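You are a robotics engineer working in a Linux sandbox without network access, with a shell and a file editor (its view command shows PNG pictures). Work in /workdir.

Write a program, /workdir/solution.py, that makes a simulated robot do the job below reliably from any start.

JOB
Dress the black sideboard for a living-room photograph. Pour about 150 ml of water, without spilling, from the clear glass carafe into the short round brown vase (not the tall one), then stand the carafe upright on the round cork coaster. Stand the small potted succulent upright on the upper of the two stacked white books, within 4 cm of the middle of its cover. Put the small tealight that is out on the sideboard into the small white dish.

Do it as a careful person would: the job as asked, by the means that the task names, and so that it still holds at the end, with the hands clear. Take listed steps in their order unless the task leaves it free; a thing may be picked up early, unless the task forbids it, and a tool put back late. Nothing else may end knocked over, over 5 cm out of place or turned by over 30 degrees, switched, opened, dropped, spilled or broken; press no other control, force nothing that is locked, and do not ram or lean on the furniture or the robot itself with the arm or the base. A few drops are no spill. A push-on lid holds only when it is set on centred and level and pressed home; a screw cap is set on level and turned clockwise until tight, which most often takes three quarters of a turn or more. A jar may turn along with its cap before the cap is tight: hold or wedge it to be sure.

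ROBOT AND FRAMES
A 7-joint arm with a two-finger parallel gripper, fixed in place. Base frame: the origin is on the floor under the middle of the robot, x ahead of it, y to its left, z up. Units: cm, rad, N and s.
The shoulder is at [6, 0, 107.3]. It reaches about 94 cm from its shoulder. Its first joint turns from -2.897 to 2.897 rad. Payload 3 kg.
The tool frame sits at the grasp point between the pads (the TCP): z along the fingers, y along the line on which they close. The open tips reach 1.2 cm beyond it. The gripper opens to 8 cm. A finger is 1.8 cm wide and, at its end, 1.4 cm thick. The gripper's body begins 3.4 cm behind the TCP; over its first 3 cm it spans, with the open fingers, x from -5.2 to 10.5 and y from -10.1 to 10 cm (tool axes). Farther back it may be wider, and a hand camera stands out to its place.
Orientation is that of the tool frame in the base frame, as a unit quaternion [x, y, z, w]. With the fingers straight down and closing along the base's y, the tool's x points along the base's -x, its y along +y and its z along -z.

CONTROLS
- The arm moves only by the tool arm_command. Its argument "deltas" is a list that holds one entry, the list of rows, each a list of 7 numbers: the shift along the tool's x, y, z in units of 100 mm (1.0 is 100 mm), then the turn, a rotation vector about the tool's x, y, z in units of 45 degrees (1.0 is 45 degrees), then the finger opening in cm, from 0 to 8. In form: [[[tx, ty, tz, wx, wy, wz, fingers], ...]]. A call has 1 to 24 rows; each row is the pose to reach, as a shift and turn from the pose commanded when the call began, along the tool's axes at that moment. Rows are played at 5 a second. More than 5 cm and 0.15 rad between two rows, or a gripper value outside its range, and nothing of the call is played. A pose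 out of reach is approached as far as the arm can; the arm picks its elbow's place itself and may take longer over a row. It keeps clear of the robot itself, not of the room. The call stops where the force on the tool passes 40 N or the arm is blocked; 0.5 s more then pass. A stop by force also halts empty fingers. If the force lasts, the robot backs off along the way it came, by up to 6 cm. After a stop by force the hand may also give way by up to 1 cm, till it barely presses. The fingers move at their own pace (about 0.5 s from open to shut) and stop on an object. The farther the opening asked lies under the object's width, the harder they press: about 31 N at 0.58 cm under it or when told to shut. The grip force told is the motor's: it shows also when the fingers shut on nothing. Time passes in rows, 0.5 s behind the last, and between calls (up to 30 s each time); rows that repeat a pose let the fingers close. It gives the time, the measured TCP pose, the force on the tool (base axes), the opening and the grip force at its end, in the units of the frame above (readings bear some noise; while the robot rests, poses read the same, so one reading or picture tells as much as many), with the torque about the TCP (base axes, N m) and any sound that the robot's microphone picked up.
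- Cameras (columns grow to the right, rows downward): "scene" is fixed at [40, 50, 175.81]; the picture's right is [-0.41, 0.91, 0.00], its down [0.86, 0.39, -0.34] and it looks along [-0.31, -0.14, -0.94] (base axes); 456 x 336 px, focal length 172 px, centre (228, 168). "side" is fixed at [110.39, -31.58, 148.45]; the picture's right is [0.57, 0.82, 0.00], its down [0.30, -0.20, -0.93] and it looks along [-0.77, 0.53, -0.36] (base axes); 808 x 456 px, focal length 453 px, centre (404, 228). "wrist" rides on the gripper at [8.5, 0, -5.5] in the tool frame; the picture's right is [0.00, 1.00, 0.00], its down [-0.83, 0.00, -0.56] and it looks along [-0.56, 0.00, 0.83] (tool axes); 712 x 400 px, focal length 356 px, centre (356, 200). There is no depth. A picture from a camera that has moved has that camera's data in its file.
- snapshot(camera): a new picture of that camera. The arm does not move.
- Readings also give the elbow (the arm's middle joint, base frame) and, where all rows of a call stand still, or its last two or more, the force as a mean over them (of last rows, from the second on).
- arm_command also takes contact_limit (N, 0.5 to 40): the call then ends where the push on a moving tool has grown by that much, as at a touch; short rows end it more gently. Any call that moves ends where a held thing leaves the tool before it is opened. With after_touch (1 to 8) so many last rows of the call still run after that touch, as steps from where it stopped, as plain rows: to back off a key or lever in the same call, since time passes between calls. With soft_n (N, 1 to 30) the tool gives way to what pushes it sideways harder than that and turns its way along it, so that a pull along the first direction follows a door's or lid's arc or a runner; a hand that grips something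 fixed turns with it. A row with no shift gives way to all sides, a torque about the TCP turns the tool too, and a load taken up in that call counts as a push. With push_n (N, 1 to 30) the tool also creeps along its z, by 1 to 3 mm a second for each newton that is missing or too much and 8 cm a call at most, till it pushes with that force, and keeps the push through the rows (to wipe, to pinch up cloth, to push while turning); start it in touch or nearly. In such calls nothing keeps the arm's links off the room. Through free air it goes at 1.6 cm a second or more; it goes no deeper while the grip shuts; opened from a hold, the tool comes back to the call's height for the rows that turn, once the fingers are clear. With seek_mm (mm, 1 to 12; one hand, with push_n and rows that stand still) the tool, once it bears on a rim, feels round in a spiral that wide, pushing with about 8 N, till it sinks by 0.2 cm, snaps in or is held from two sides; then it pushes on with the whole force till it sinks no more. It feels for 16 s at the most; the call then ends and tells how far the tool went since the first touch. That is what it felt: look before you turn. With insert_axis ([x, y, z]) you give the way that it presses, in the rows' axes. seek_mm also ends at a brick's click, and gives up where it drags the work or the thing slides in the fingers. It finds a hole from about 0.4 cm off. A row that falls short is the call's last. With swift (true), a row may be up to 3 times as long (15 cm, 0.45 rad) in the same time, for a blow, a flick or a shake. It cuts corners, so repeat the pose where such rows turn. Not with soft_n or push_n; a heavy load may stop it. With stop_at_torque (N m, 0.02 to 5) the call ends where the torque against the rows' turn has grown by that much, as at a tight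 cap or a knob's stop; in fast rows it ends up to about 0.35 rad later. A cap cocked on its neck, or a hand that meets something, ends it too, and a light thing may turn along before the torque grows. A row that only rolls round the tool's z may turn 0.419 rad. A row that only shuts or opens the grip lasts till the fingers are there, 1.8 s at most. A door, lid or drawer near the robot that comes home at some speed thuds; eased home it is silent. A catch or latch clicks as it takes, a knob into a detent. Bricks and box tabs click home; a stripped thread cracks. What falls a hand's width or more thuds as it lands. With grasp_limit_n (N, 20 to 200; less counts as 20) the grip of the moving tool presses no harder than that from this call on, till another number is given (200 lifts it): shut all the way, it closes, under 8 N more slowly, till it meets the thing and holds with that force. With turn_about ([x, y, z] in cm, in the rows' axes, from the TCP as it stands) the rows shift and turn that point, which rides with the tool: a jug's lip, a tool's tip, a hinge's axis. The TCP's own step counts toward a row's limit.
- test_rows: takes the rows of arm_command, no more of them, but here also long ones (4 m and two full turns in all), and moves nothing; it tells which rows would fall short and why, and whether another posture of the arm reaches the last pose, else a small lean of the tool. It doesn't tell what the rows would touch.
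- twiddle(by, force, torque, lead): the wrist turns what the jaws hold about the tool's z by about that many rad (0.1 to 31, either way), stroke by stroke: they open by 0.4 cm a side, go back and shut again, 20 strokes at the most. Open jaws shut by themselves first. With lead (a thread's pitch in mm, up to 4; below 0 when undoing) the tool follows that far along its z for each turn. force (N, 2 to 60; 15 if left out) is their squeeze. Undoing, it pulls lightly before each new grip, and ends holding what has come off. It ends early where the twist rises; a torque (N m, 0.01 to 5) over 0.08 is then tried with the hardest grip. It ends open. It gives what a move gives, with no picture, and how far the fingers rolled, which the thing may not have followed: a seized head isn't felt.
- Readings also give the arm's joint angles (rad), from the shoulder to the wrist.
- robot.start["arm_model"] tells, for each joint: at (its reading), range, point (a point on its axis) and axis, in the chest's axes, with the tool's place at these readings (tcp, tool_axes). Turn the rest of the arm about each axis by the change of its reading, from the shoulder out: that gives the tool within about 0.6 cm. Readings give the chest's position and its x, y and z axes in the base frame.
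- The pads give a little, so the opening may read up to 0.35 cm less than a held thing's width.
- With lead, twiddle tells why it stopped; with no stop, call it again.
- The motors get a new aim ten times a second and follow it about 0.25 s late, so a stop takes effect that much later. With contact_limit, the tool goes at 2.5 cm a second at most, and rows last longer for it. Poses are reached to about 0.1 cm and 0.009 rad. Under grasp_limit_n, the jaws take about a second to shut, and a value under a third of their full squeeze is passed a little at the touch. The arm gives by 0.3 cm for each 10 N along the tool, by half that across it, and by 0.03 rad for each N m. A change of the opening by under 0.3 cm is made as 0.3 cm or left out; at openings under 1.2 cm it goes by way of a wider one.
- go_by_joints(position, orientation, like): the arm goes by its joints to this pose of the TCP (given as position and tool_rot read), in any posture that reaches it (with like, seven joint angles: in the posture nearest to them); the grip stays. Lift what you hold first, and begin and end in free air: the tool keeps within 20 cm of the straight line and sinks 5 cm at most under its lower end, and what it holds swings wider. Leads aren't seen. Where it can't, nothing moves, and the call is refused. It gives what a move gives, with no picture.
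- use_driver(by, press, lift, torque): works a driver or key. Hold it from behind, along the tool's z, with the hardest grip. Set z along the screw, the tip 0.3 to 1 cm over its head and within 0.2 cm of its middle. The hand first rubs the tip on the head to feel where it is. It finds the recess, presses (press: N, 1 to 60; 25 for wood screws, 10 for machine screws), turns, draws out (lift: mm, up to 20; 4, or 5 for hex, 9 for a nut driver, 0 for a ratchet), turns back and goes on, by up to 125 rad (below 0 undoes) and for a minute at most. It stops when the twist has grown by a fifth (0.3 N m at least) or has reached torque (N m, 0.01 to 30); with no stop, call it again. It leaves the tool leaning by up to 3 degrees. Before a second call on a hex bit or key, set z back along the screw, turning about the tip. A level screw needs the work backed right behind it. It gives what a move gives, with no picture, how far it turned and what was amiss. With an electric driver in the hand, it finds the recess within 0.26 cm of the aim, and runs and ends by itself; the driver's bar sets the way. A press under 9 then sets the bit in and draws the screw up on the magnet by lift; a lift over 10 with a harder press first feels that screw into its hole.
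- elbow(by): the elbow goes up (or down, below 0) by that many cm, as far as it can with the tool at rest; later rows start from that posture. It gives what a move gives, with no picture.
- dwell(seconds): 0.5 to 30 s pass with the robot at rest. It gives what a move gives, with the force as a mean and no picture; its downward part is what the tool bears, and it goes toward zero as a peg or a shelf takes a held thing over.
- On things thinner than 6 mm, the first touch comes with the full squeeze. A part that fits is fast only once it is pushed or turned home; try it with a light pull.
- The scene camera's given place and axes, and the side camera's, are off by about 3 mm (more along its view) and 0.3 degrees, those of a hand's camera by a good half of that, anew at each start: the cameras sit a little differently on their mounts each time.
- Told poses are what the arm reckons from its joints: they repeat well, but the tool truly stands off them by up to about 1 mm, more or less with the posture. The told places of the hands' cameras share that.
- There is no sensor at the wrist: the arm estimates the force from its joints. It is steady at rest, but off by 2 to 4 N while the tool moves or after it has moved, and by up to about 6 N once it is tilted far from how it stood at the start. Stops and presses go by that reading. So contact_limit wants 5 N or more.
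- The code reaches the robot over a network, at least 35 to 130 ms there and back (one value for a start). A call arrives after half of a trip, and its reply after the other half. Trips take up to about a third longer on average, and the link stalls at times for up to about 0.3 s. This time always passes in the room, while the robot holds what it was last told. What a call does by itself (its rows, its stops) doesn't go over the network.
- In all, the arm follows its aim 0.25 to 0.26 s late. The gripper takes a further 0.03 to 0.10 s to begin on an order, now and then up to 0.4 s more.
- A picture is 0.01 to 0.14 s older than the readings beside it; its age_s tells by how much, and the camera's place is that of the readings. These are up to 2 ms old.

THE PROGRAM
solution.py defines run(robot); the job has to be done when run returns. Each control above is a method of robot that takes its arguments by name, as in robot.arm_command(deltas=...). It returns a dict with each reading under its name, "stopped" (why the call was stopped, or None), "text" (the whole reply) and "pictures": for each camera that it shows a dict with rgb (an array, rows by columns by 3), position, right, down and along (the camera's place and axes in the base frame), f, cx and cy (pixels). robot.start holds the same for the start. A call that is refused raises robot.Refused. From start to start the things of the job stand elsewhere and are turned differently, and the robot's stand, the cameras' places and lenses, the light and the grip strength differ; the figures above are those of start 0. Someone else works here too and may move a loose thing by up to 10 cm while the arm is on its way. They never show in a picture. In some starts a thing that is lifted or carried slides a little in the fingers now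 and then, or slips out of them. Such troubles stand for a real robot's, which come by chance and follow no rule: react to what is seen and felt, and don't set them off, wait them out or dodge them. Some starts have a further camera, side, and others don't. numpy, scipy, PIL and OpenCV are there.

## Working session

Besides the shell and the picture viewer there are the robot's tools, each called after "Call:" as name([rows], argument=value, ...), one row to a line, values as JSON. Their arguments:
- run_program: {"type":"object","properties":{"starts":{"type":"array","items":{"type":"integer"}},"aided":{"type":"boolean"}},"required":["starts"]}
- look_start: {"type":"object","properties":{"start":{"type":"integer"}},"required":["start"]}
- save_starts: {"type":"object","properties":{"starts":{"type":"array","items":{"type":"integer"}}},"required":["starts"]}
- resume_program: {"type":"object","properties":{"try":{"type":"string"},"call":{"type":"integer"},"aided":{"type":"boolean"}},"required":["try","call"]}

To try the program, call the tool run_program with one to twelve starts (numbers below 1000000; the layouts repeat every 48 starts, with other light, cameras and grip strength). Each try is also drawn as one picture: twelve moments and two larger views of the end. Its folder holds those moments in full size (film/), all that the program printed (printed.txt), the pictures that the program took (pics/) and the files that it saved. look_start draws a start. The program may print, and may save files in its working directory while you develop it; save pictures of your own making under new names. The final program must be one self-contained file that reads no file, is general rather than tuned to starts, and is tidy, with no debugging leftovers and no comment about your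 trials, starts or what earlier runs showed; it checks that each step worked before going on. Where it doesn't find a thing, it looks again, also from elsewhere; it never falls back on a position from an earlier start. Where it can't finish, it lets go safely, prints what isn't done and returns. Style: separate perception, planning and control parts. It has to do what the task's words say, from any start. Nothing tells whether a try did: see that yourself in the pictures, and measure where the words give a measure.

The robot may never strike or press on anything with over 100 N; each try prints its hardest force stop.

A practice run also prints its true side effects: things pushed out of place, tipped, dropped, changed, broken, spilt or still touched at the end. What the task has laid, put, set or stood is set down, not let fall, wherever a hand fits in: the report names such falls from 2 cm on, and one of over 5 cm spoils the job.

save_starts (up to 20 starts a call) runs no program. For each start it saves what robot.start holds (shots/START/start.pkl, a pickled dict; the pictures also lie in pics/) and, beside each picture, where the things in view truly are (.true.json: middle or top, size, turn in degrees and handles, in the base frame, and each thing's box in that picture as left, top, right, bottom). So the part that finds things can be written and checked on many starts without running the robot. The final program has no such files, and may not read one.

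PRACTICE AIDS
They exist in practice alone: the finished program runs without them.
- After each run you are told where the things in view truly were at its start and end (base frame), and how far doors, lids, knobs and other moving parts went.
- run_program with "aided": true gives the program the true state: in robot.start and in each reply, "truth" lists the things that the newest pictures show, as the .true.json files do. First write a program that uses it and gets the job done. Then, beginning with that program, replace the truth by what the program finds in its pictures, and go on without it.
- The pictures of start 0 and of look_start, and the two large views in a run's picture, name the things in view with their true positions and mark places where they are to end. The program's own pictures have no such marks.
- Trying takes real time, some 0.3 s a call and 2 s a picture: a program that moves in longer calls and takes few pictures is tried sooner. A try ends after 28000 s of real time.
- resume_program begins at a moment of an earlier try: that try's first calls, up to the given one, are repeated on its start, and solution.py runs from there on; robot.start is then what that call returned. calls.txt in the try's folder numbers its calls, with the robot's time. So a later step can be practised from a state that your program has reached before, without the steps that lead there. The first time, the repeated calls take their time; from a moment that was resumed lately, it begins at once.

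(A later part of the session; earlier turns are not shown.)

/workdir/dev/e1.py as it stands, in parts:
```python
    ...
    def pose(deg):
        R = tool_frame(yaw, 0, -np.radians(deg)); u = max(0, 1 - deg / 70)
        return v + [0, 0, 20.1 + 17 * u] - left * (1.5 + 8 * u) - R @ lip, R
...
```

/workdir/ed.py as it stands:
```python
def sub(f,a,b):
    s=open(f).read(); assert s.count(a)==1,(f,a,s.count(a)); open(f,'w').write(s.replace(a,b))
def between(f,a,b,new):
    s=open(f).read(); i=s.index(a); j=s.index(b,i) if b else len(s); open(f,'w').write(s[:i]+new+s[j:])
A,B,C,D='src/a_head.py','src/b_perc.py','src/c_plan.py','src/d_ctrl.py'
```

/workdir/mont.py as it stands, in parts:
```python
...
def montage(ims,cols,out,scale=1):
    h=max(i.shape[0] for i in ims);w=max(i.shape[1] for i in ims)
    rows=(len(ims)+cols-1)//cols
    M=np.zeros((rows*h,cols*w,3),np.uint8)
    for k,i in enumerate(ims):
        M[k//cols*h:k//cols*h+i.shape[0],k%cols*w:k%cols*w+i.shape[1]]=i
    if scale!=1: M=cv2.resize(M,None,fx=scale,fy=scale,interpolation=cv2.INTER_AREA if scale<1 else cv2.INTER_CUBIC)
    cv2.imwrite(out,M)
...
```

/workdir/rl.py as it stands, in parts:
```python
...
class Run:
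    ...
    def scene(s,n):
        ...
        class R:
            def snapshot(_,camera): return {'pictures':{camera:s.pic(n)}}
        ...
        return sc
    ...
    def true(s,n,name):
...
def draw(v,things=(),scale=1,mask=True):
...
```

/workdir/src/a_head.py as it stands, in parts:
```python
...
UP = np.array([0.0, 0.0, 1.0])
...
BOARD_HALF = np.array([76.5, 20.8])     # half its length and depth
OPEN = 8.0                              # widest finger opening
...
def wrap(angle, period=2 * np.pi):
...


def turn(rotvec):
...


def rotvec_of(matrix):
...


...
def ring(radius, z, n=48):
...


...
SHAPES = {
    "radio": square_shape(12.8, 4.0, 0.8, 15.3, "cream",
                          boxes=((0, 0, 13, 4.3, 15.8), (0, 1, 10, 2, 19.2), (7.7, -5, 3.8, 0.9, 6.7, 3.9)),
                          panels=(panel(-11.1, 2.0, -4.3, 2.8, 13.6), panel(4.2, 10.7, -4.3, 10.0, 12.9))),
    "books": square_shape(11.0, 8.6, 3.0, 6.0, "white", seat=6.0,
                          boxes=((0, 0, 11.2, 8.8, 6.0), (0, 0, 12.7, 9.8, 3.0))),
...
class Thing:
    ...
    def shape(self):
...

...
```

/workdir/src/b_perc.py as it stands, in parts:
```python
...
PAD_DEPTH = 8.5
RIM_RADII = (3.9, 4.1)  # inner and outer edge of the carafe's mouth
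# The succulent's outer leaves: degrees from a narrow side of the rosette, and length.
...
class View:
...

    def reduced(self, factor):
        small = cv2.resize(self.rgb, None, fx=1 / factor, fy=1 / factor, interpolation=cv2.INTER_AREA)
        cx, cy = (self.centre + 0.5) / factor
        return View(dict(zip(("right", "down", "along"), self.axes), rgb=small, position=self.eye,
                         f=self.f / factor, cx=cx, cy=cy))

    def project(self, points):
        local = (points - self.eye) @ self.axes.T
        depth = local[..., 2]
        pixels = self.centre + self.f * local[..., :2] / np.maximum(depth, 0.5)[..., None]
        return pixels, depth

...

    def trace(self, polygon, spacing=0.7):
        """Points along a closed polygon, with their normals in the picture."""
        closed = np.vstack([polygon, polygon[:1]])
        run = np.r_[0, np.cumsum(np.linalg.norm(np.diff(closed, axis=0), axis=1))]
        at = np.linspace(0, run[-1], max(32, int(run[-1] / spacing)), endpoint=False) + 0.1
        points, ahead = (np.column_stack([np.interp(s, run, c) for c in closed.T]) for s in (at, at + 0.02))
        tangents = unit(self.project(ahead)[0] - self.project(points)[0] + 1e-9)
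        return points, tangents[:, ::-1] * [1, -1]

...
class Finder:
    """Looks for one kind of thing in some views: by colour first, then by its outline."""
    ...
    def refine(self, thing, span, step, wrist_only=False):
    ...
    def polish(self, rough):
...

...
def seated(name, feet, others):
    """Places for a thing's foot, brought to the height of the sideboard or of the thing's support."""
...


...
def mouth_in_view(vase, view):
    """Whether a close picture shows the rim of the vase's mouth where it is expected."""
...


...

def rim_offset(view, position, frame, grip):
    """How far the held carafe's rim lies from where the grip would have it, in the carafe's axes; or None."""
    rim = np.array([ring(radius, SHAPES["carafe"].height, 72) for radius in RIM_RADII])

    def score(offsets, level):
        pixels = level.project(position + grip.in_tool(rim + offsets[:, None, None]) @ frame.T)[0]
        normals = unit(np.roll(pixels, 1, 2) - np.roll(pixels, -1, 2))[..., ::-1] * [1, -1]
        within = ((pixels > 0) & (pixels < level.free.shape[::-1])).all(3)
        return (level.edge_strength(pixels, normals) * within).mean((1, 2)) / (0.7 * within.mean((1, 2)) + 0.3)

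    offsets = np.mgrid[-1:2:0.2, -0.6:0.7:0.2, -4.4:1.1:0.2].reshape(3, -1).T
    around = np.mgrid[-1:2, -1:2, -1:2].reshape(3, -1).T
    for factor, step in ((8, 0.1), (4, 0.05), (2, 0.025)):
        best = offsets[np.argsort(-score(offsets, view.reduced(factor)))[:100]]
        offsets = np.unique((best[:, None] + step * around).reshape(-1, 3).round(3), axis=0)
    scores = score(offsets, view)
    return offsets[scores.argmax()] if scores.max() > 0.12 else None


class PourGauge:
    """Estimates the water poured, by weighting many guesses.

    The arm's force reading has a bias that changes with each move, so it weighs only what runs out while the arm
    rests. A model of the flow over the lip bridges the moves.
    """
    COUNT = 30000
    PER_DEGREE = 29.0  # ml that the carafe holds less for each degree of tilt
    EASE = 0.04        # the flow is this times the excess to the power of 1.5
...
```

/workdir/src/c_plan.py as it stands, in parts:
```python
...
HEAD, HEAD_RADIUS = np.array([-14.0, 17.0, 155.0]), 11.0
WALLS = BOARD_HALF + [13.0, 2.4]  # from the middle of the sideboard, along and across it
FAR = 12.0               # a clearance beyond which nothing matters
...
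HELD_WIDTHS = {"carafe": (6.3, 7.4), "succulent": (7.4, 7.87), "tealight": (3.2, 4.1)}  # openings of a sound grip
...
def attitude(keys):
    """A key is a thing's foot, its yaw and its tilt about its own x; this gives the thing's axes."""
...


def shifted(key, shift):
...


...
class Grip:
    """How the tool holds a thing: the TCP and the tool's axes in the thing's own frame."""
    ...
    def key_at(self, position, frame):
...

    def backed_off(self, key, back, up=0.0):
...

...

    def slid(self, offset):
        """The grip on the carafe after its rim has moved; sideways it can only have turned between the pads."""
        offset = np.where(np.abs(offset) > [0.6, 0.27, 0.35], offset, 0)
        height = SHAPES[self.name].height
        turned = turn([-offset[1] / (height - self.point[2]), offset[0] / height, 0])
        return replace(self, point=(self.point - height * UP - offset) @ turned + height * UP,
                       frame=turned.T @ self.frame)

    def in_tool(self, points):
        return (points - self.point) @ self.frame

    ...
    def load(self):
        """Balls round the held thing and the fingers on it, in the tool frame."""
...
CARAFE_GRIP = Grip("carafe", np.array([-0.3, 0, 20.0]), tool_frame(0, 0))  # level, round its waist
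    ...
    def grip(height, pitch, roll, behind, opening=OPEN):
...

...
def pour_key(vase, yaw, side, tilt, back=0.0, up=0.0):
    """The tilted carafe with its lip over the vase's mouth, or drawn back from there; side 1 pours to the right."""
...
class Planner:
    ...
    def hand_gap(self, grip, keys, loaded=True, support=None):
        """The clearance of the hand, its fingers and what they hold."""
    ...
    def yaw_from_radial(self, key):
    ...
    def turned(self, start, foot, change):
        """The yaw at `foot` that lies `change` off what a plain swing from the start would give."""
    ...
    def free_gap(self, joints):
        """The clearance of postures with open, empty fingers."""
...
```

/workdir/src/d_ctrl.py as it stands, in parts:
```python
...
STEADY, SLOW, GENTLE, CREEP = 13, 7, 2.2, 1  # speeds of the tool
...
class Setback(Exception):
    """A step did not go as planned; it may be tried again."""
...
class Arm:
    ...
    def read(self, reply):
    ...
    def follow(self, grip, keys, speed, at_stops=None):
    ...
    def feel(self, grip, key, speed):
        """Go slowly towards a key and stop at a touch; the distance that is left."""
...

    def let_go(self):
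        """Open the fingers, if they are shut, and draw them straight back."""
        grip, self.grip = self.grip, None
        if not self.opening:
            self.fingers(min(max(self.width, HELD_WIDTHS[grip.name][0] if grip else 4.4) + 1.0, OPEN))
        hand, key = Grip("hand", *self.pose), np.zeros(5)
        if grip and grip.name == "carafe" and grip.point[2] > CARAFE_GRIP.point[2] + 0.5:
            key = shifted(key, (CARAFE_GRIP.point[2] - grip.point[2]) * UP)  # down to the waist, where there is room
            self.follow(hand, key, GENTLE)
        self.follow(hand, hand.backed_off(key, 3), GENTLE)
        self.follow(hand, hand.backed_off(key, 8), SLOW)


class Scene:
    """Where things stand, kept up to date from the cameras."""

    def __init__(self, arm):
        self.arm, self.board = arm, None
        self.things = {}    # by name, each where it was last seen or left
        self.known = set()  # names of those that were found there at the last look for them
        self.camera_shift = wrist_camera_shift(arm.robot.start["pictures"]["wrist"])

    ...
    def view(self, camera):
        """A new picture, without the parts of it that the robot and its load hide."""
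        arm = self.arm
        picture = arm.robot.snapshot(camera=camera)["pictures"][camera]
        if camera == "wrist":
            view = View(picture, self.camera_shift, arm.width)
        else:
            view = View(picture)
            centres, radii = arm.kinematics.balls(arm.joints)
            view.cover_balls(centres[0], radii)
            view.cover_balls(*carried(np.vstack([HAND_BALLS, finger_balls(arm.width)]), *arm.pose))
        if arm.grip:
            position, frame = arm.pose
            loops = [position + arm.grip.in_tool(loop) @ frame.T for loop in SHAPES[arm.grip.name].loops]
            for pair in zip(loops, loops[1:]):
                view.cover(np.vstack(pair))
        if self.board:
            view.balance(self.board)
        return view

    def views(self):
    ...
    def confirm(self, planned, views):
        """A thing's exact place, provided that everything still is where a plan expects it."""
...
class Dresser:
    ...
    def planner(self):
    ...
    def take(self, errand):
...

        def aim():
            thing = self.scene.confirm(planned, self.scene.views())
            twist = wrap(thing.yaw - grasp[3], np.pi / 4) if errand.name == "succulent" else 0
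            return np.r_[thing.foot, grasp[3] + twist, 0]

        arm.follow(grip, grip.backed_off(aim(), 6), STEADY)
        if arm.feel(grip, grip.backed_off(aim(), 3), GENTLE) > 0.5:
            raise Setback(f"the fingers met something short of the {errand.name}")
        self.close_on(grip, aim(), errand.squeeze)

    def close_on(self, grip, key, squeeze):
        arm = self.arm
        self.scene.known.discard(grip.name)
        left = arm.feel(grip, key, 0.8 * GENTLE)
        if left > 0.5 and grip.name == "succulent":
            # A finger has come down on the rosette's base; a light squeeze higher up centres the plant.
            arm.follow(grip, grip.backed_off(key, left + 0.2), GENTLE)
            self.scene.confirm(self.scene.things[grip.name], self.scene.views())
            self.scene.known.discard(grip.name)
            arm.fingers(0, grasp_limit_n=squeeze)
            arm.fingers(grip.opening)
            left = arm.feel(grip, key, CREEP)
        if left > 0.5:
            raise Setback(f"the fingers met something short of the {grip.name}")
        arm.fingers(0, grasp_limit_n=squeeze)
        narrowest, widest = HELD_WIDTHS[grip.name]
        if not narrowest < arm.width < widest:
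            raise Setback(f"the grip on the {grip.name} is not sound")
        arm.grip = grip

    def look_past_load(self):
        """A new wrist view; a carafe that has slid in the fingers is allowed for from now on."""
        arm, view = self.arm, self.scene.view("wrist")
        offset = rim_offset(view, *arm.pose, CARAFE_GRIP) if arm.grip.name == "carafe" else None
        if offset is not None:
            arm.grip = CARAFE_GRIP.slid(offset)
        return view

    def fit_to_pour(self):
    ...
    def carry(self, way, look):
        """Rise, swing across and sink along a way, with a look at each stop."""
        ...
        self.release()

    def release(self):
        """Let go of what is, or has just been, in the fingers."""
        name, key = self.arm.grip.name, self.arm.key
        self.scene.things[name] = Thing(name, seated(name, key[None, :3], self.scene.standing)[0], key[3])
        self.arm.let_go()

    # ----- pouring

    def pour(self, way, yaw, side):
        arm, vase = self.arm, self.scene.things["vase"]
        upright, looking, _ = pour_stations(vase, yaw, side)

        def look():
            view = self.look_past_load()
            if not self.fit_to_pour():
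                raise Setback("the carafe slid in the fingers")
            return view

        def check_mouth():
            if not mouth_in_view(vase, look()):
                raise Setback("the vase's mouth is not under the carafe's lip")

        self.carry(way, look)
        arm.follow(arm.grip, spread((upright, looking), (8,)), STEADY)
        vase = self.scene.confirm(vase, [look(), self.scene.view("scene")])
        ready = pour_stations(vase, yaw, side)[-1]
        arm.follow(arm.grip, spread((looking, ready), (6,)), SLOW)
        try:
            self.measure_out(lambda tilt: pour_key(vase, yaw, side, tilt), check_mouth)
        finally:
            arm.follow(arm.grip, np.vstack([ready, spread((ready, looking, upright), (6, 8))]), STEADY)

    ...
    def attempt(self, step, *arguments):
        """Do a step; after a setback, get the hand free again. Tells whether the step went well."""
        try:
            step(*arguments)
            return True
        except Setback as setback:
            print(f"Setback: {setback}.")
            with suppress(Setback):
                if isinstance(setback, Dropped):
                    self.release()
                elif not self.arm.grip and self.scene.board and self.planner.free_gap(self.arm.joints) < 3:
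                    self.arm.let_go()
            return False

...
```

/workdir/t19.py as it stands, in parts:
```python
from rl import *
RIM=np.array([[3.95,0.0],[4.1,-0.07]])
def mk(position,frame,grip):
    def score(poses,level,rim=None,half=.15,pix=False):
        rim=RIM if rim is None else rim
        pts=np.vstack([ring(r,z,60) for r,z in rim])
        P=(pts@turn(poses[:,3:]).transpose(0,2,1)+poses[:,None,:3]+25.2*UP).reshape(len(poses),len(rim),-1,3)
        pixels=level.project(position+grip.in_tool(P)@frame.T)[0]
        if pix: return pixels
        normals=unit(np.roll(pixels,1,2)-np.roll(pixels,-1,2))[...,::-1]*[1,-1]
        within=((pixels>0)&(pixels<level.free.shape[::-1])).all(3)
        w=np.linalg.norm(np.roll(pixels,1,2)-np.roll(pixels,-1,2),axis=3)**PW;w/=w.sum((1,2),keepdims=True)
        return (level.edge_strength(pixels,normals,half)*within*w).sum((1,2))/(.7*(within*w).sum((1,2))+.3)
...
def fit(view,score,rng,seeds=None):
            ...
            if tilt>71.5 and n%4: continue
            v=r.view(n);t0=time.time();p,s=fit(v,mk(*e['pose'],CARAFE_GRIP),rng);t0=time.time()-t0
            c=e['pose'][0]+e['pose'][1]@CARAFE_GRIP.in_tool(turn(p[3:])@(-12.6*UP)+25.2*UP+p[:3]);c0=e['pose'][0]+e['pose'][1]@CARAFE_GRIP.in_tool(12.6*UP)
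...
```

```bash
cd /workdir && export OMP_NUM_THREADS=1 OPENBLAS_NUM_THREADS=1; cat > t21.py <<'E'
from t19 import *
from scipy.optimize import minimize
o=sum([pickle.load(open(f,'rb')) for f in ('r1.pkl','r2.pkl')],[]);rng=np.random.default_rng(0)
items=[]
for x in [x for x in o if x[4]>.33][::6]:
    r=Run(x[0]);items.append([r.view(x[1]),mk(*r.L[x[1]-1]['pose'],CARAFE_GRIP),x[3]])
def ev(rim):
    out=[]
    for v,score,p in items:
        poses=p[None]
        for step in (.04,.02,.012,.008,.005):
            best=poses[np.argsort(-score(poses,v,rim))[:8]];poses=np.vstack([best,(best+step*rng.normal(0,[1,.6,1,.15,.25,0],(200//len(best),len(best),6))).reshape(-1,6)])
        out.append(score(poses,v,rim).max())
    return np.mean(out)
for r1 in (3.8,3.85,3.9,3.95,4.0):
    print(r1,np.array([ev([[r1,0],[4.1,z]]) for z in (-.2,-.15,-.1,-.05,0,.05)]).round(3).tolist(),flush=True)
E
python3 t21.py; cat > t22.py <<'E'
from t19 import *
o=sum([pickle.load(open(f,'rb')) for f in ('r1.pkl','r2.pkl')],[]);ims=[]
for a in sys.argv[1:]:
    d,n=a.split(':');x=next(x for x in o if x[0].endswith(d) and x[1]==int(n));r=Run(x[0]);v=r.view(x[1]);im=draw(v,mask=False)
    for u in mk(*r.L[x[1]-1]['pose'],CARAFE_GRIP)(x[3][None],v,pix=True).reshape(-1,2): cv2.circle(im,np.int32(u+.5).tolist(),1,(0,0,255),-1)
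    ims.append(im)
montage(ims,2,'v/a.jpg',1)
E
python3 t22.py 011_start57:23 012_start53:43 011_start53:21 013_start58:39
```

```text
3.8 [0.348, 0.359, 0.357, 0.329, 0.318, 0.309]
3.85 [0.365, 0.376, 0.385, 0.381, 0.38, 0.386]
3.9 [0.406, 0.422, 0.443, 0.463, 0.444, 0.408]
3.95 [0.421, 0.456, 0.477, 0.47, 0.436, 0.383]
4.0 [0.438, 0.475, 0.496, 0.472, 0.409, 0.389]
```

View /workdir/v/a.jpg

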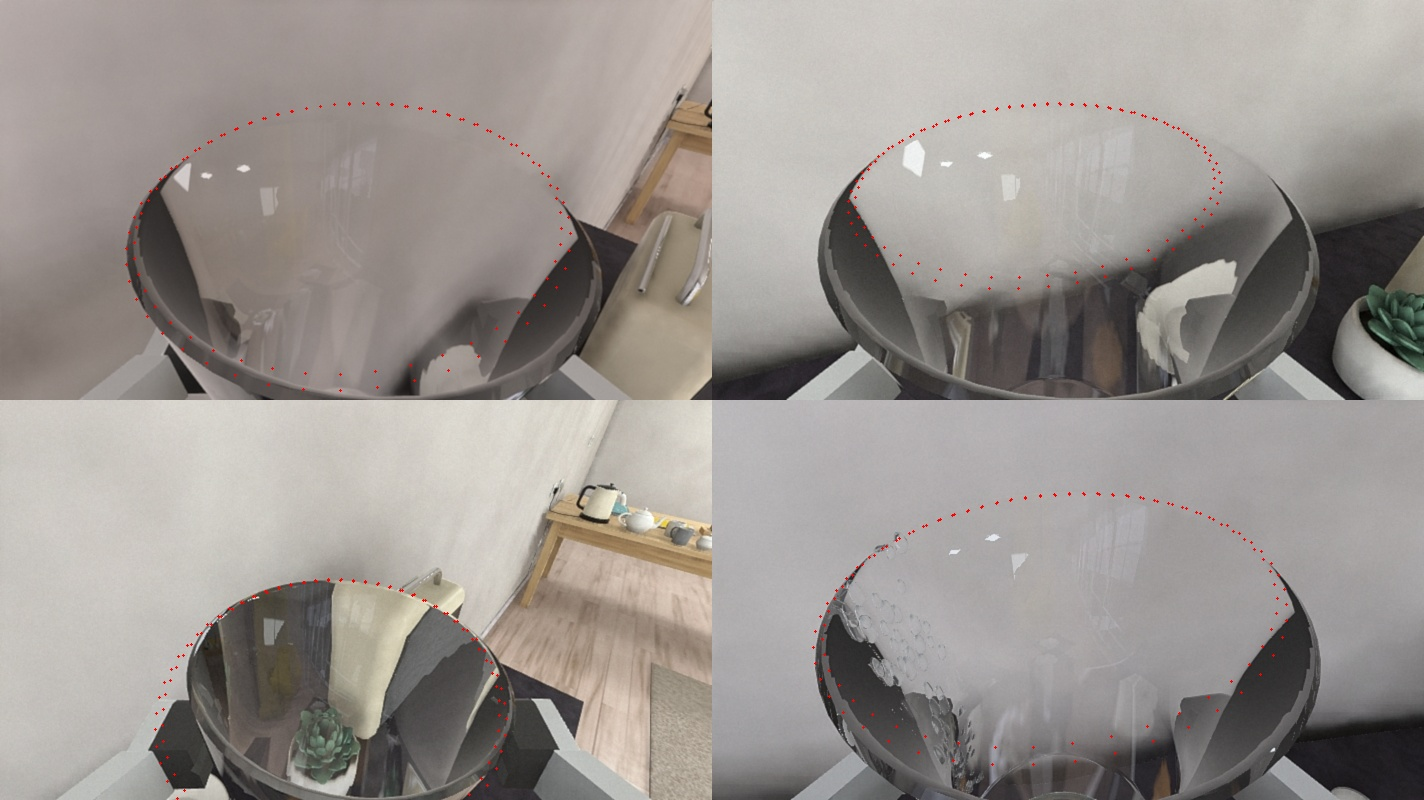

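```bash
cd /workdir && export OMP_NUM_THREADS=1 OPENBLAS_NUM_THREADS=1; python3 - <<'E'
from ed import *
sub(B,"RIM_RADII = (3.9, 4.1)  # inner and outer edge of the carafe's mouth","RIM = np.array([ring(3.97, 0.05), ring(4.1, -0.05)])  # inner and outer edge of the carafe's mouth")
between(B,'def rim_offset','class PourGauge','''def rim_slide(view, position, frame, grip, random):
    """The shift and the turn of the held carafe's rim from where the grip would have it, in its own axes; or None."""
    middle = position + frame @ grip.in_tool(SHAPES["carafe"].height * UP)

    def score(slides, edges):
        flat = slides.reshape(-1, 6)
        points = RIM @ turn(-flat[:, 3:])[:, None] + flat[:, None, None, :3]
        pixels = view.project(middle + points @ (grip.frame @ frame.T))[0] @ [1, 1j]
        tangents = np.roll(pixels, 1, 2) - np.roll(pixels, -1, 2)
        row, col = np.rint(pixels.imag).astype(int), np.rint(pixels.real).astype(int)
        within, lengths = (row >= 0) & (col >= 0) & (row < edges.shape[0]) & (col < edges.shape[1]), np.abs(tangents)
        along = (edges[row * within, col * within] * tangents.conj() ** 2).real / lengths
        return ((along * within).sum((1, 2)) / (lengths * (0.7 * within + 0.3)).sum((1, 2))).reshape(slides.shape[:-1])

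    slides = np.mgrid[-1:1.6:0.25, -0.2:0.3:0.2, -4.25:1.1:0.25, 0:1, -0.12:0.13:0.06, 0:1].reshape(6, -1).T
    slides = np.vstack([np.zeros((8, 6)), slides[np.argsort(-score(slides, view.edge_field(7)))]])
    for chains, blur in ((40, 5), (24, 3), (12, 1.8), (6, 1.0)):
        slides, edges = slides[:chains], view.edge_field(blur)
        for _ in range(4):
            tries = slides + 0.014 * blur * random.normal(0, [1, 0.6, 1, 0.15, 0.25, 0], (480 // chains, chains, 6))
            tries[0] = slides
            scores = score(tries, edges)
            slides = tries[scores.argmax(0), np.arange(chains)][np.argsort(-scores.max(0))]
    return (slides[0, :3], turn(slides[0, 3:]), scores.max()) if scores.max() > 0.0 else None


''')
between(B,'    def reduced','    def project','')
sub(B,'''    def trace(self''','''    def edge_field(self, blur):
        """The edges as complex numbers: their clearness, at twice the angle that they run at."""
        xx, xy, yy = self.gradient_products
        scale = xx + yy + 0.15 * np.sqrt(xx + yy) + 1e-9
        return cv2.GaussianBlur(np.dstack([yy - xx, -2 * xy]) / scale[..., None], (0, 0), blur) @ [1, 1j]

    def trace(self''')
sub('t19.py',"p,s=fit(v,mk(*e['pose'],CARAFE_GRIP),rng)","a,b,s=rim_slide(v,*e['pose'],CARAFE_GRIP,rng);p=np.r_[a,rotvec_of(b)]")
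sub('t19.py',"RIM=np.array([[3.95,0.0],[4.1,-0.07]])","RIM2=np.array([[3.97,0.05],[4.1,-0.05]])");sub('t19.py',"rim=RIM if","rim=RIM2 if")
E
(python3 t19.py r1.pkl '010*' '011*' & python3 t19.py r2.pkl '012*' '013*'; wait); python3 t20.py r1.pkl r2.pkl
```

```text
170 time 0.1576778439914479 score [0.32 0.36 0.46] median pose [-0.07 -0.01  0.    0.59  0.15  0.  ]
fit err med [-0.15  0.02  0.  ] abs [[0.11, 0.28, 0.75], [0.07, 0.29, 0.91], [0.09, 0.32, 0.9]]
nominal [-0.05 -0.11 -0.01] [[0.15, 0.68, 1.0], [0.12, 0.54, 1.72], [0.08, 0.51, 3.61]]
011_start56 12 0 [-0.31 -0.06 -0.1  -0.35 -0.35] 0.51 [ 0.12 -0.89 -0.17] [ 0.35 -0.75 -0.07]
011_start56 14 57 [-0.37  0.05 -0.13 -0.12 -0.75] 0.49 [ 0.   -0.46 -0.8 ] [ 0.2  -0.48 -0.67]
011_start56 15 57 [-0.33  0.07 -0.08 -0.44 -0.95] 0.49 [ 0.08 -0.42 -0.8 ] [ 0.2  -0.39 -0.72]
011_start56 20 70 [-0.36  0.05 -0.09  0.21 -0.3 ] 0.45 [-0.1  -0.19 -0.9 ] [ 0.2  -0.28 -0.81]
011_start56 25 0 [-0.31 -0.05 -0.09  0.62 -0.82] 0.46 [ 0.6  -0.28 -0.18] [ 0.73 -0.37 -0.1 ]
011_start56 23 0 [-0.33 -0.04 -0.1   0.76 -0.45] 0.46 [ 0.49 -0.24 -0.19] [ 0.73 -0.37 -0.1 ]
012_start58 67 58 [ 0.17  0.   -0.11  0.12 -0.16] 0.50 [-0.41 -0.32 -0.56] [-0.61 -0.35 -0.45]
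011_start52 17 71 [0.17 0.06 0.23 0.79 3.23] 0.37 [-0.45  0.15  0.6 ] [ 0.1  -0.09  0.36]
011_start56 21 0 [-0.35 -0.04 -0.1   0.87 -0.19] 0.46 [ 0.37 -0.34 -0.23] [ 0.68 -0.49 -0.13]
012_start58 65 0 [ 0.26 -0.13 -0.11  0.18 -0.48] 0.52 [-0.13 -0.63 -0.1 ] [-0.5  -0.54  0.01]
```

```bash
cd /workdir && export OMP_NUM_THREADS=1 OPENBLAS_NUM_THREADS=1; python3 - <<'E'
from rl import *
rng=np.random.default_rng(0)
r=Run('t60');ims=[]
for n in (40,41,43,45,47,48,50,52,55,57,59,64,66):
    sc=r.scene(n);v=r.view(n);t=sc.things['carafe'];f=Finder('carafe',[v],sc.standing);g=f.polish(f.refine(t,1.2,.15));e=r.L[n-1]
    k=np.r_[t.foot,CARAFE_GRIP.key_at(*e['pose'])[3],0];a,b,s=rim_slide(v,*CARAFE_GRIP.poses(k),CARAFE_GRIP,rng)
    print(n,e['cam'],f'd{np.linalg.norm(v.eye-t.foot-25*UP):.0f} q{g.quality:.2f}',t.foot,g.foot,e['truth']['carafe']['tilt'],'rim',t.foot+attitude(k)@a,np.degrees(attitude(k)@rotvec_of(b)),round(s,2))
    if n in (40,45): ims.append(draw(v,[g]))
print([round(rim_slide(r.view(n),*r.L[n-1]['pose'],CARAFE_GRIP,rng)[2],2) for n in range(112,len(r.L)) if r.L[n-1]['cam']=='wrist'])
for s in (53,58,59,60):
  r=Run(f't{s}')
  for n in (6,8,10):
    sc=r.scene(n);v=r.view(n);t=sc.things['carafe'];e=r.L[n-1];k=np.r_[t.foot,CARAFE_GRIP.key_at(*e['pose'])[3],0];a,b,q=rim_slide(v,*CARAFE_GRIP.poses(k),CARAFE_GRIP,rng);tr=r.true(n,'carafe')-12.6*UP
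    print(s,n,(r.scene(n+2).things['carafe'].foot-tr)@attitude(k),(t.foot-tr)@attitude(k)+a,round(q,2))
montage(ims,2,'v/a.jpg',.7)
E
```

```text
40 wrist d26 q0.21 [62.9  10.08 98.8 ] [64.13 10.02 98.8 ] 7 rim [62.37 10.35 99.24] [-0.59 -1.45  0.  ] 0.13
41 wrist d24 q0.46 [59.93  5.58 98.8 ] [59.78  5.67 98.8 ] 7 rim [59.45  4.48 98.29] [ 8.53 -4.95  0.  ] 0.46
43 wrist d12 q0.31 [59.93  5.85 98.2 ] [59.18  4.51 98.2 ] 7 rim [59.63  5.45 93.4 ] [-0.85  5.13  0.  ] 0.23
45 wrist d9 q0.22 [59.21  4.53 98.2 ] [59.27  4.56 98.2 ] 7 rim [58.72  3.55 98.66] [ 5.73 -2.98  0.  ] 0.47
47 wrist d23 q0.36 [59.21  4.53 98.2 ] [59.88  5.55 98.2 ] 7 rim [58.68  3.5  98.77] [ 6.29 -4.01  0.  ] 0.65
48 wrist d24 q0.50 [59.88  5.55 98.2 ] [59.97  5.82 98.2 ] 7 rim [59.5   4.61 98.25] [ 8.53 -5.31  0.  ] 0.45
50 wrist d12 q0.32 [59.97  5.82 98.2 ] [59.19  4.48 98.2 ] 7 rim [59.52  5.32 93.52] [-1.02  7.69  0.  ] 0.27
52 wrist d9 q0.20 [59.19  4.47 98.2 ] [58.89  3.68 98.2 ] 7 rim [58.73  3.54 98.66] [ 5.95 -2.74  0.  ] 0.49
55 wrist d24 q0.49 [59.49  5.95 98.2 ] [59.97  5.83 98.2 ] 7 rim [59.48  4.87 98.15] [ 8.27 -4.9   0.  ] 0.42
57 wrist d12 q0.32 [59.97  5.83 98.2 ] [59.28  4.55 98.2 ] 7 rim [59.44  5.21 93.66] [-2.3   7.35  0.  ] 0.25
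59 wrist d9 q0.21 [59.29  4.56 98.2 ] [58.93  3.92 98.2 ] 7 rim [58.74  3.54 98.65] [ 6.13 -2.91  0.  ] 0.51
64 wrist d12 q0.31 [59.96  5.83 98.2 ] [59.19  4.49 98.2 ] 7 rim [59.69  5.43 93.44] [-1.05  4.96  0.  ] 0.25
66 wrist d9 q0.22 [59.3   4.53 98.2 ] [58.97  4.08 98.2 ] 7 rim [58.72  3.54 98.65] [ 5.83 -2.76  0.  ] 0.5
[np.float64(0.19), np.float64(0.23), np.float64(0.29), np.float64(0.46), np.float64(0.44), np.float64(0.45), np.float64(0.2), np.float64(0.21), np.float64(0.19), np.float64(0.16), np.float64(0.25), np.float64(0.15), np.float64(0.17)]
53 6 [-0.29 -0.01  0.  ] [ 0.32  0.07 -0.19] 0.41
53 8 [-0.28 -0.06  0.  ] [-0.22  0.02 -0.04] 0.41
53 10 [-0.2 -0.   0. ] [-0.24 -0.02 -0.03] 0.43
58 6 [-0.38  0.02  0.  ] [ 1.35  0.02 -0.55] 0.57
58 8 [-0.48  0.04  0.  ] [-0.43  0.06 -0.05] 0.55
58 10 [-0.37  0.06  0.  ] [-0.34  0.05 -0.07] 0.59
59 6 [ 0.02 -0.08  0.  ] [ 0.78  0.11 -0.21] 0.51
59 8 [-0.15 -0.05  0.  ] [-0.09 -0.16  0.04] 0.51
59 10 [ 0.04 -0.06  0.  ] [-0.16 -0.07  0.1 ] 0.54
60 6 [-0.2  -0.05  0.  ] [ 1.97 -0.09 -0.55] 0.51
60 8 [0.14 0.05 0.  ] [ 0.32 -0.18 -0.08] 0.49
60 10 [ 0.17 -0.07  0.  ] [-0.08 -0.03  0.08] 0.67
```

```bash
cd /workdir && export OMP_NUM_THREADS=1 OPENBLAS_NUM_THREADS=1; python3 - <<'E'
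from ed import *
sub(C,"WALLS = BOARD_HALF + [13.0, 2.4]","WALLS = BOARD_HALF + [10.5, 0.3]")
between(C,'    def slid(self','    def in_tool','''    def slid(self, shift, turned):
        """The grip after the thing's top has shifted and turned in the fingers."""
        top = SHAPES[self.name].height * UP
        return replace(self, point=(self.point - top - shift) @ turned + top, frame=turned.T @ self.frame)

''')
sub(B,"-0.2:0.3:0.2, -4.25:1.1:0.25","-0.6:0.7:0.2, -4.25:1.1:0.25")
sub(B,"return (slides[0, :3], turn(slides[0, 3:]), scores.max()) if scores.max() > 0.0 else None","return (slides[0, :3], turn(slides[0, 3:])) if scores.max() > 0.28 else None")
sub(B,"""The shift and the turn of the held carafe's rim from where the grip would have it, in its own axes; or None.""","""The shift and turn of the carafe's rim, in its own axes, from where a grip at a pose would have it; or None.""")
between(D,'    def let_go(self):','class Scene','''    def let_go(self):
        """Open the fingers a little, if they are shut."""
        grip, self.grip = self.grip, None
        if not self.opening:
            self.fingers(min(max(self.width, HELD_WIDTHS[grip.name][0] if grip else 4.4) + 1.0, OPEN))

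    def shift(self, by, speed):
        self.follow(Grip("hand", *self.pose), np.r_[by, 0, 0], speed)

    def draw_back(self):
        self.let_go()
        self.shift(-3 * self.pose[1][:, 2], GENTLE)
        self.shift(-5 * self.pose[1][:, 2], SLOW)


''')
between(D,'        def aim():','    def close_on','''        def aim():
            thing = self.scene.confirm(planned, self.scene.views())
            twist = wrap(thing.yaw - grasp[3], np.pi / 4) if errand.name == "succulent" else 0
            return np.r_[thing.foot, grasp[3] + twist, 0]

        arm.follow(grip, grip.backed_off(aim(), 6), STEADY)
        key = aim()
        if arm.feel(grip, grip.backed_off(key, 3), GENTLE) > 0.5:
            raise Setback(f"the fingers met something short of the {errand.name}")
        self.close_on(grip, self.aim_at_neck(key) if errand.name == "carafe" else aim(), errand.squeeze)

    def neck_offset(self, pose):
        """How far the carafe's neck is from between the fingers at a pose, judged by its rim; or None."""
        slide = rim_slide(self.scene.view("wrist"), *pose, CARAFE_GRIP, self.random)
        return slide and pose[1] @ CARAFE_GRIP.slid(*slide).in_tool(CARAFE_GRIP.point)

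    def aim_at_neck(self, key):
        offset = self.neck_offset(CARAFE_GRIP.poses(key))
        if offset is None or np.linalg.norm(offset) > 1.5:
            self.scene.known.discard("carafe")
            raise Setback("the carafe is not where it was")
        return shifted(key, offset)

''')
between(D,'        offset = rim_offset(','        return view','''        slide = arm.grip.name == "carafe" and rim_slide(view, *arm.pose, CARAFE_GRIP, self.random)
        if slide:
            arm.grip = CARAFE_GRIP.slid(*slide)
''')
between(D,'    def release(self):','    # ----- pouring','''    def let_go(self):
        """Open the fingers and note where they leave their load."""
        name, key = self.arm.grip.name, self.arm.key
        self.scene.things[name] = Thing(name, seated(name, key[None, :3], self.scene.standing)[0], key[3])
        self.arm.let_go()

    def release(self):
        """Leave the load. The carafe's neck nearly fills the open fingers, so they are centred on its waist first."""
        arm, name = self.arm, self.arm.grip.name
        self.let_go()
        for _ in range(4 if name == "carafe" else 0):
            offset, fingers = self.neck_offset(arm.pose), arm.pose[1][:, 2]
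            if offset is None or np.linalg.norm(np.cross(offset * [1, 1, 0.5], fingers)) < 0.25:
                break
            arm.shift(offset - (offset @ fingers) * fingers, GENTLE)
        arm.draw_back()

''')
between(D,'        def look():','        self.carry(way, look)','''        def check_grip():
            if not self.fit_to_pour():
                raise Setback("the carafe slid in the fingers")

        def look():
            view = self.look_past_load()
            check_grip()
            return view

        def check_mouth():
            check_grip()
            if not mouth_in_view(vase, self.scene.view("wrist")):
                raise Setback("the vase's mouth is not under the carafe's lip")

''')
sub(D,'''(6,)), SLOW)
        try:
''','''(6,)), SLOW)
        try:
            look()
''')
sub(D,'''                if isinstance(setback, Dropped):
                    self.release()
                elif not self.arm.grip and self.scene.board and self.planner.free_gap(self.arm.joints) < 3:
                    self.arm.let_go()''','''                if isinstance(setback, Dropped):
                    self.let_go()
                if not self.arm.grip and self.scene.board and self.planner.free_gap(self.arm.joints) < 3:
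                    self.arm.draw_back()''')
E
cat tplan.py; python3 lv.py t53 t58 t59 t60 | cut -c1-30 | tr '\n' ' '
```

```text
import sys,time
from util import *
exec(''.join(open(f'src/{f}.py').read() for f in ('a_head','b_perc','c_plan')))
np.set_printoptions(precision=1,suppress=True,linewidth=220)
W=pickle.load(open('w36.pkl','rb'));W.update({k%48:v for k,v in pickle.load(open('w12.pkl','rb')).items()})
N={'books':'travel guide','vase':'round vase','dish':'trinket dish'}
rng=np.random.default_rng(0)
def world(i):
    d,T=load(i);b=Board(*W[i][0]);F={n:Thing(n,*a) for n,a in W[i][1].items()}
    for n in ('carafe','vase'): F[n]=Thing(n,np.r_[T[N.get(n,n)]['centre'][:2],TOP])
    F['succulent']=replace(F['succulent'],yaw=np.radians(T['succulent']['yaw']+22.5))
    return d,b,F
if __name__=='__main__':
  for i in sorted(W):
    if not eval(sys.argv[1]): continue
    d,b,F=world(i);k=Kinematics(d);q=np.array(d['joint angles']);s=f'{i}'
    for n,sup,h in (('carafe','coaster',.6),('succulent','books',6),('tealight','dish',.4)):
        P=Planner(k,Room(b,list(F.values())),rng);t0=time.time()
        lee={'coaster':.4,'books':1.5,'dish':.8}[sup]
        r=P.handle(F[n],q,lambda r:P.put(P.pour(r,F['vase']) if n=='carafe' else r,F[sup].foot+h*UP,sup,lee))
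        s+=f' | {n[:3]}'
        if r:
            tr=P.travel(q,r.first);q=r.joints
            s+=f' g{P.hand_gap(r.grip,r.stages[0][-1][None],False)[0]:.1f},{P.hand_gap(r.grip,r.stages[-1][-1][None],False,sup)[0]:.1f}'
            s+=f' c{r.cost:.1f} p{np.degrees(np.arcsin(-r.grip.frame[2,2])):.0f} y{np.degrees(P.yaw_from_radial(r.stages[0][-1])):.0f}'
            if n=='carafe': s+=f'>{np.degrees(P.yaw_from_radial(r.stages[1][0][-1])):.0f}s{r.stages[1][2]}'
            s+=f'>{np.degrees(P.yaw_from_radial(r.stages[-1][-1])):.0f} h{r.stages[-1][0][:,2].max()-TOP:.0f} tr{None if tr is None else len(tr)}'
        else: s+=' FAIL'
        s+=f' {time.time()-t0:.0f}s'
        F[n]=replace(F[n],foot=F[sup].foot+h*UP)
    print(s,flush=True)
53 6 el49 d39 [(5.97, -0.4), ( 53 5 el50 d70 [(5.82, -0.4), ( 53 40 el56 d44 [(8.9, 0.3), (8 53 71 el62 d61 [(8.9, 0.3), (4 58 6 el49 d39 [(5.72, 2.7), (1 58 5 el59 d64 [(6.15, -0.3), ( 58 54 el45 d48 [(8.77, 0.3), ( 58 40 el54 d45 [(4.75, -0.3),  59 6 el50 d39 [(4.55, -0.7), ( 59 2 el64 d61 [(8.3, 0.4), (4. 59 67 el53 d67 [(8.3, -0.3), ( 59 42 el70 d46 [(2.67, 0.7), ( 60 6 el49 d39 [(8.55, -0.3), ( 60 3 el64 d61 [(8.6, 0.3), (5. 60 99 el49 d39 [(8.15, -1.8),  60 48 el51 d38 [(8.5, -0.8), ( 
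```

View /workdir/v/a.jpg

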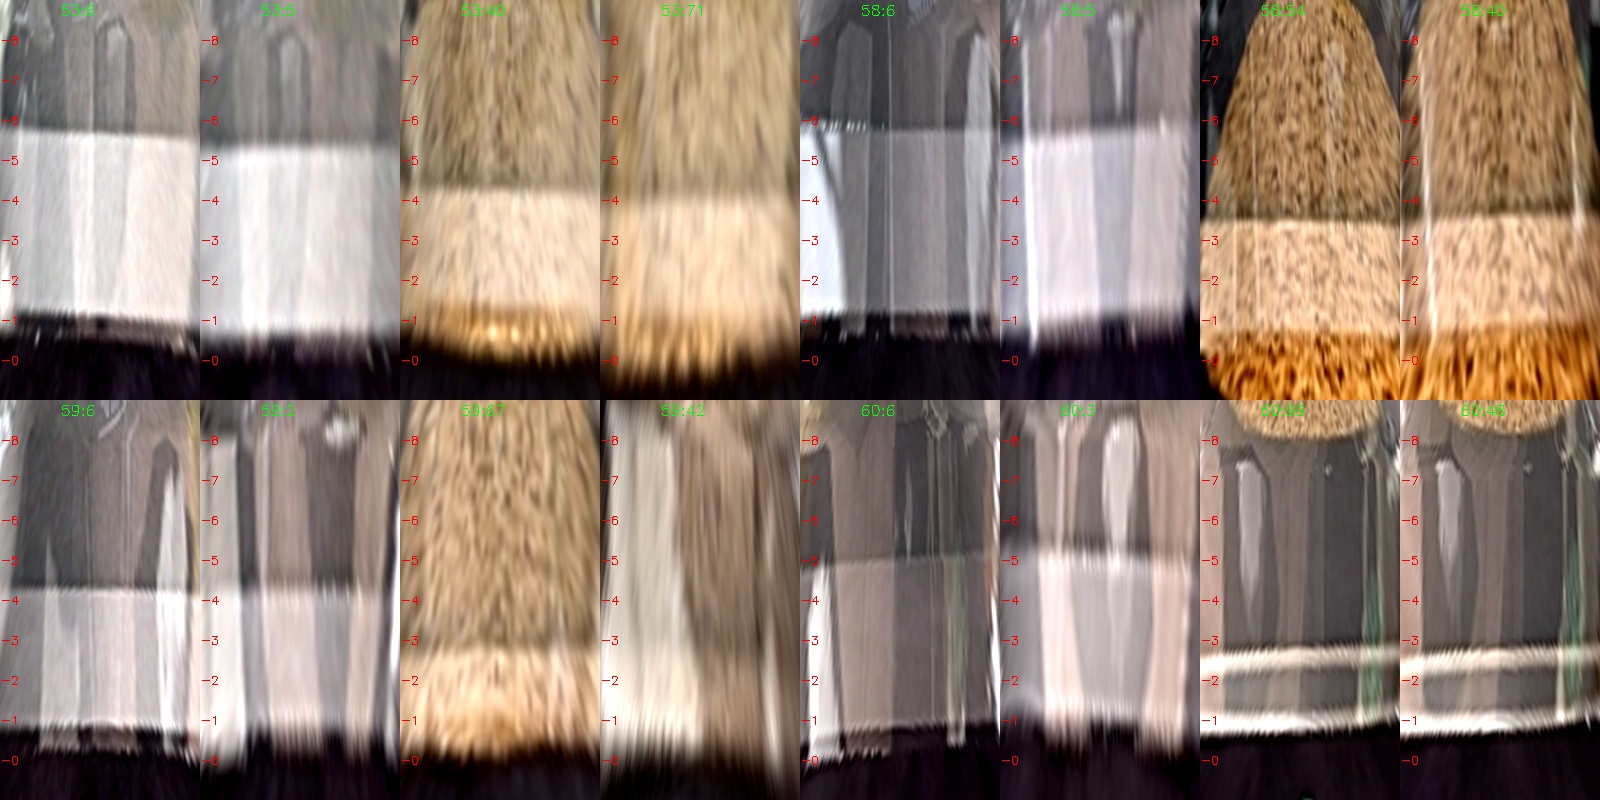

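```bash
cd /workdir && export OMP_NUM_THREADS=1 OPENBLAS_NUM_THREADS=1; cat > gfit.py <<'E'
from rl import *
import re
from scipy.optimize import least_squares
for d in sys.argv[1:]:
    d=sorted(glob.glob(f'runs/*{d}'))[-1];ev=[]
    for l in open(d+'/printed.txt'):
        if l.startswith('  W '): x=[float(a) for a in re.findall(r'-?\d+\.?\d*',l)];ev.append(('W',x[0],x[3],x[4],x[5]))
        if l.startswith('  T '): x=[float(a) for a in l.split()[1:]];ev.append(('T',*x))
    def sim(p):
        on,pd,ease=p;t=ev[0][1];E=(ev[0][3]-on)*pd;tot=0;res=[];cur=[]
        for e in ev+[('T',ev[-1][1]+.9,0)]:
            out=E-(E**-.5+ease*(e[1]-t)/2)**-2 if E>0 else 0;E-=out;tot+=out;t=e[1]
            if e[0]=='W': cur.append(e[2]/.00981-tot)
            else: E+=pd*e[2];res+=list(cur-np.mean(cur));cur=[]
        return np.array(res),tot
    s=min((least_squares(lambda p:sim(p)[0],[o,29,.04],loss='soft_l1',f_scale=2,x_scale=[1,3,.01]) for o in np.arange(76,92,1.)),key=lambda s:s.cost)
    print(d,s.x.round(3).tolist(),'total',round(sim(s.x)[1]),'rms',sim(s.x)[0].std().round(1),'last',ev[-1])
E
python3 gfit.py t53 t58 t59; python3 - <<'E'
from ed import *
s=open('tplan.py').read()
i=s.index("            s+=f' g{");j=s.index("        else: s+=' FAIL'")
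open('tplan.py','w').write(s[:i]+'''            s+=f' c{r.cost:.0f} p{np.degrees(np.arcsin(-r.grip.frame[2,2])):.0f}'+(' NOTRAVEL' if tr is None else '')
            if n=='carafe':
                way,yaw,side=r.stages['pour'];s+=f' y{np.degrees(P.yaw_from_radial(way[-1])):.0f}s{side} gap{P.hand_gap(r.grip,pour_key(F["vase"],yaw,side,1.5)[None])[0]:.1f}'
'''+s[j:])
E
(python3 tplan.py 'i%2==0' > o1.txt 2>&1 & python3 tplan.py 'i%2' > o2.txt 2>&1; wait); sort -n o1.txt o2.txt
```

```text
runs/013_start53 [83.696, 42.622, 0.051] total 194 rms 4.4 last ('W', 117.95, -7.88, 89.19, 147.0)
runs/013_start58 [84.044, 39.406, 0.044] total 189 rms 1.7 last ('W', 122.15, -3.09, 89.37, 149.0)
runs/013_start59 [87.185, 33.577, 0.048] total 158 rms 1.3 last ('W', 142.95, -5.02, 92.14, 148.0)
0 | car c8 p-0 y-43s-1 gap1.9 2s | suc c2 p90 1s | tea c3 p90 1s
1 | car c7 p-0 y66s-1 gap1.9 5s | suc c2 p90 1s | tea c4 p90 2s
2 | car c7 p-0 y-27s-1 gap1.9 4s | suc c2 p90 1s | tea c11 p63 2s
3 | car c7 p-0 y26s-1 gap1.9 5s | suc c2 p90 1s | tea c6 p80 3s
4 | car c7 p-0 y-33s-1 gap1.9 2s | suc c2 p90 1s | tea c11 p71 6s
5 | car c8 p-0 y-34s-1 gap1.9 3s | suc c12 p90 2s | tea c6 p90 3s
6 | car c7 p-0 y17s-1 gap1.9 4s | suc c2 p90 1s | tea c5 p80 3s
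7 | car c7 p-0 y-27s-1 gap1.9 4s | suc c2 p90 1s | tea c3 p90 2s
8 | car c8 p-0 y-46s-1 gap1.9 2s | suc c2 p90 1s | tea c2 p90 2s
9 | car c10 p-0 y-42s-1 gap1.9 2s | suc c2 p90 1s | tea c12 p63 2s
10 | car c8 p-0 y-35s-1 gap1.9 4s | suc c3 p90 1s | tea c11 p60 6s
11 | car c8 p-0 y-25s-1 gap1.9 4s | suc c2 p90 1s | tea c3 p90 2s
12 | car c7 p-0 y-33s-1 gap1.9 4s | suc c2 p90 1s | tea c4 p90 2s
13 | car c7 p-0 y-30s-1 gap1.9 3s | suc c2 p90 1s | tea c5 p80 4s
14 | car c7 p-0 y26s-1 gap1.9 3s | suc c2 p90 1s | tea c5 p90 3s
15 | car c7 p-0 y18s-1 gap1.9 3s | suc c2 p90 1s | tea c7 p80 3s
16 | car c7 p-0 y39s-1 gap1.9 4s | suc c2 p90 1s | tea c2 p90 2s
17 | car c10 p-0 y-35s-1 gap1.9 2s | suc c2 p90 1s | tea c5 p80 3s
18 | car FAIL 3s | suc c3 p90 1s | tea c4 p80 2s
19 | car c7 p-0 y-39s-1 gap1.9 2s | suc c3 p90 1s | tea c4 p90 1s
20 | car c8 p-0 y20s-1 gap1.9 4s | suc c3 p90 1s | tea c1 p90 2s
21 | car c7 p-0 y53s-1 gap1.9 5s | suc c3 p90 1s | tea c10 p71 6s
22 | car c8 p-0 y17s-1 gap0.9 4s | suc c3 p90 1s | tea c9 p71 4s
23 | car c8 p-0 y-36s-1 gap1.9 4s | suc c3 p90 1s | tea c5 p80 3s
24 | car c9 p-0 y-22s-1 gap1.9 4s | suc c3 p90 1s | tea c13 p63 2s
25 | car c7 p-0 y46s-1 gap1.9 4s | suc c3 p90 1s | tea c5 p90 3s
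26 | car c7 p-0 y45s-1 gap1.9 4s | suc c3 p90 1s | tea c10 p71 2s
27 | car c8 p-0 y-23s-1 gap1.9 3s | suc c2 p90 1s | tea c2 p90 1s
28 | car c8 p-0 y-60s-1 gap1.9 2s | suc c2 p90 1s | tea c10 p80 8s
29 | car c7 p-0 y-24s-1 gap1.9 3s | suc c2 p90 1s | tea c10 p71 2s
30 | car c8 p-0 y-20s-1 gap1.9 4s | suc c2 p90 1s | tea c2 p90 2s
31 | car c7 p-0 y57s-1 gap1.9 5s | suc c4 p90 1s | tea c8 p80 3s
32 | car c7 p-0 y-50s-1 gap1.9 2s | suc c2 p90 1s | tea c7 p71 2s
33 | car c7 p-0 y57s-1 gap1.9 5s | suc c2 p90 1s | tea c5 p90 3s
34 | car c7 p-0 y-22s-1 gap1.9 4s | suc c2 p90 1s | tea c9 p63 7s
35 | car c9 p-0 y-25s-1 gap1.9 3s | suc c2 p90 1s | tea c5 p80 2s
```

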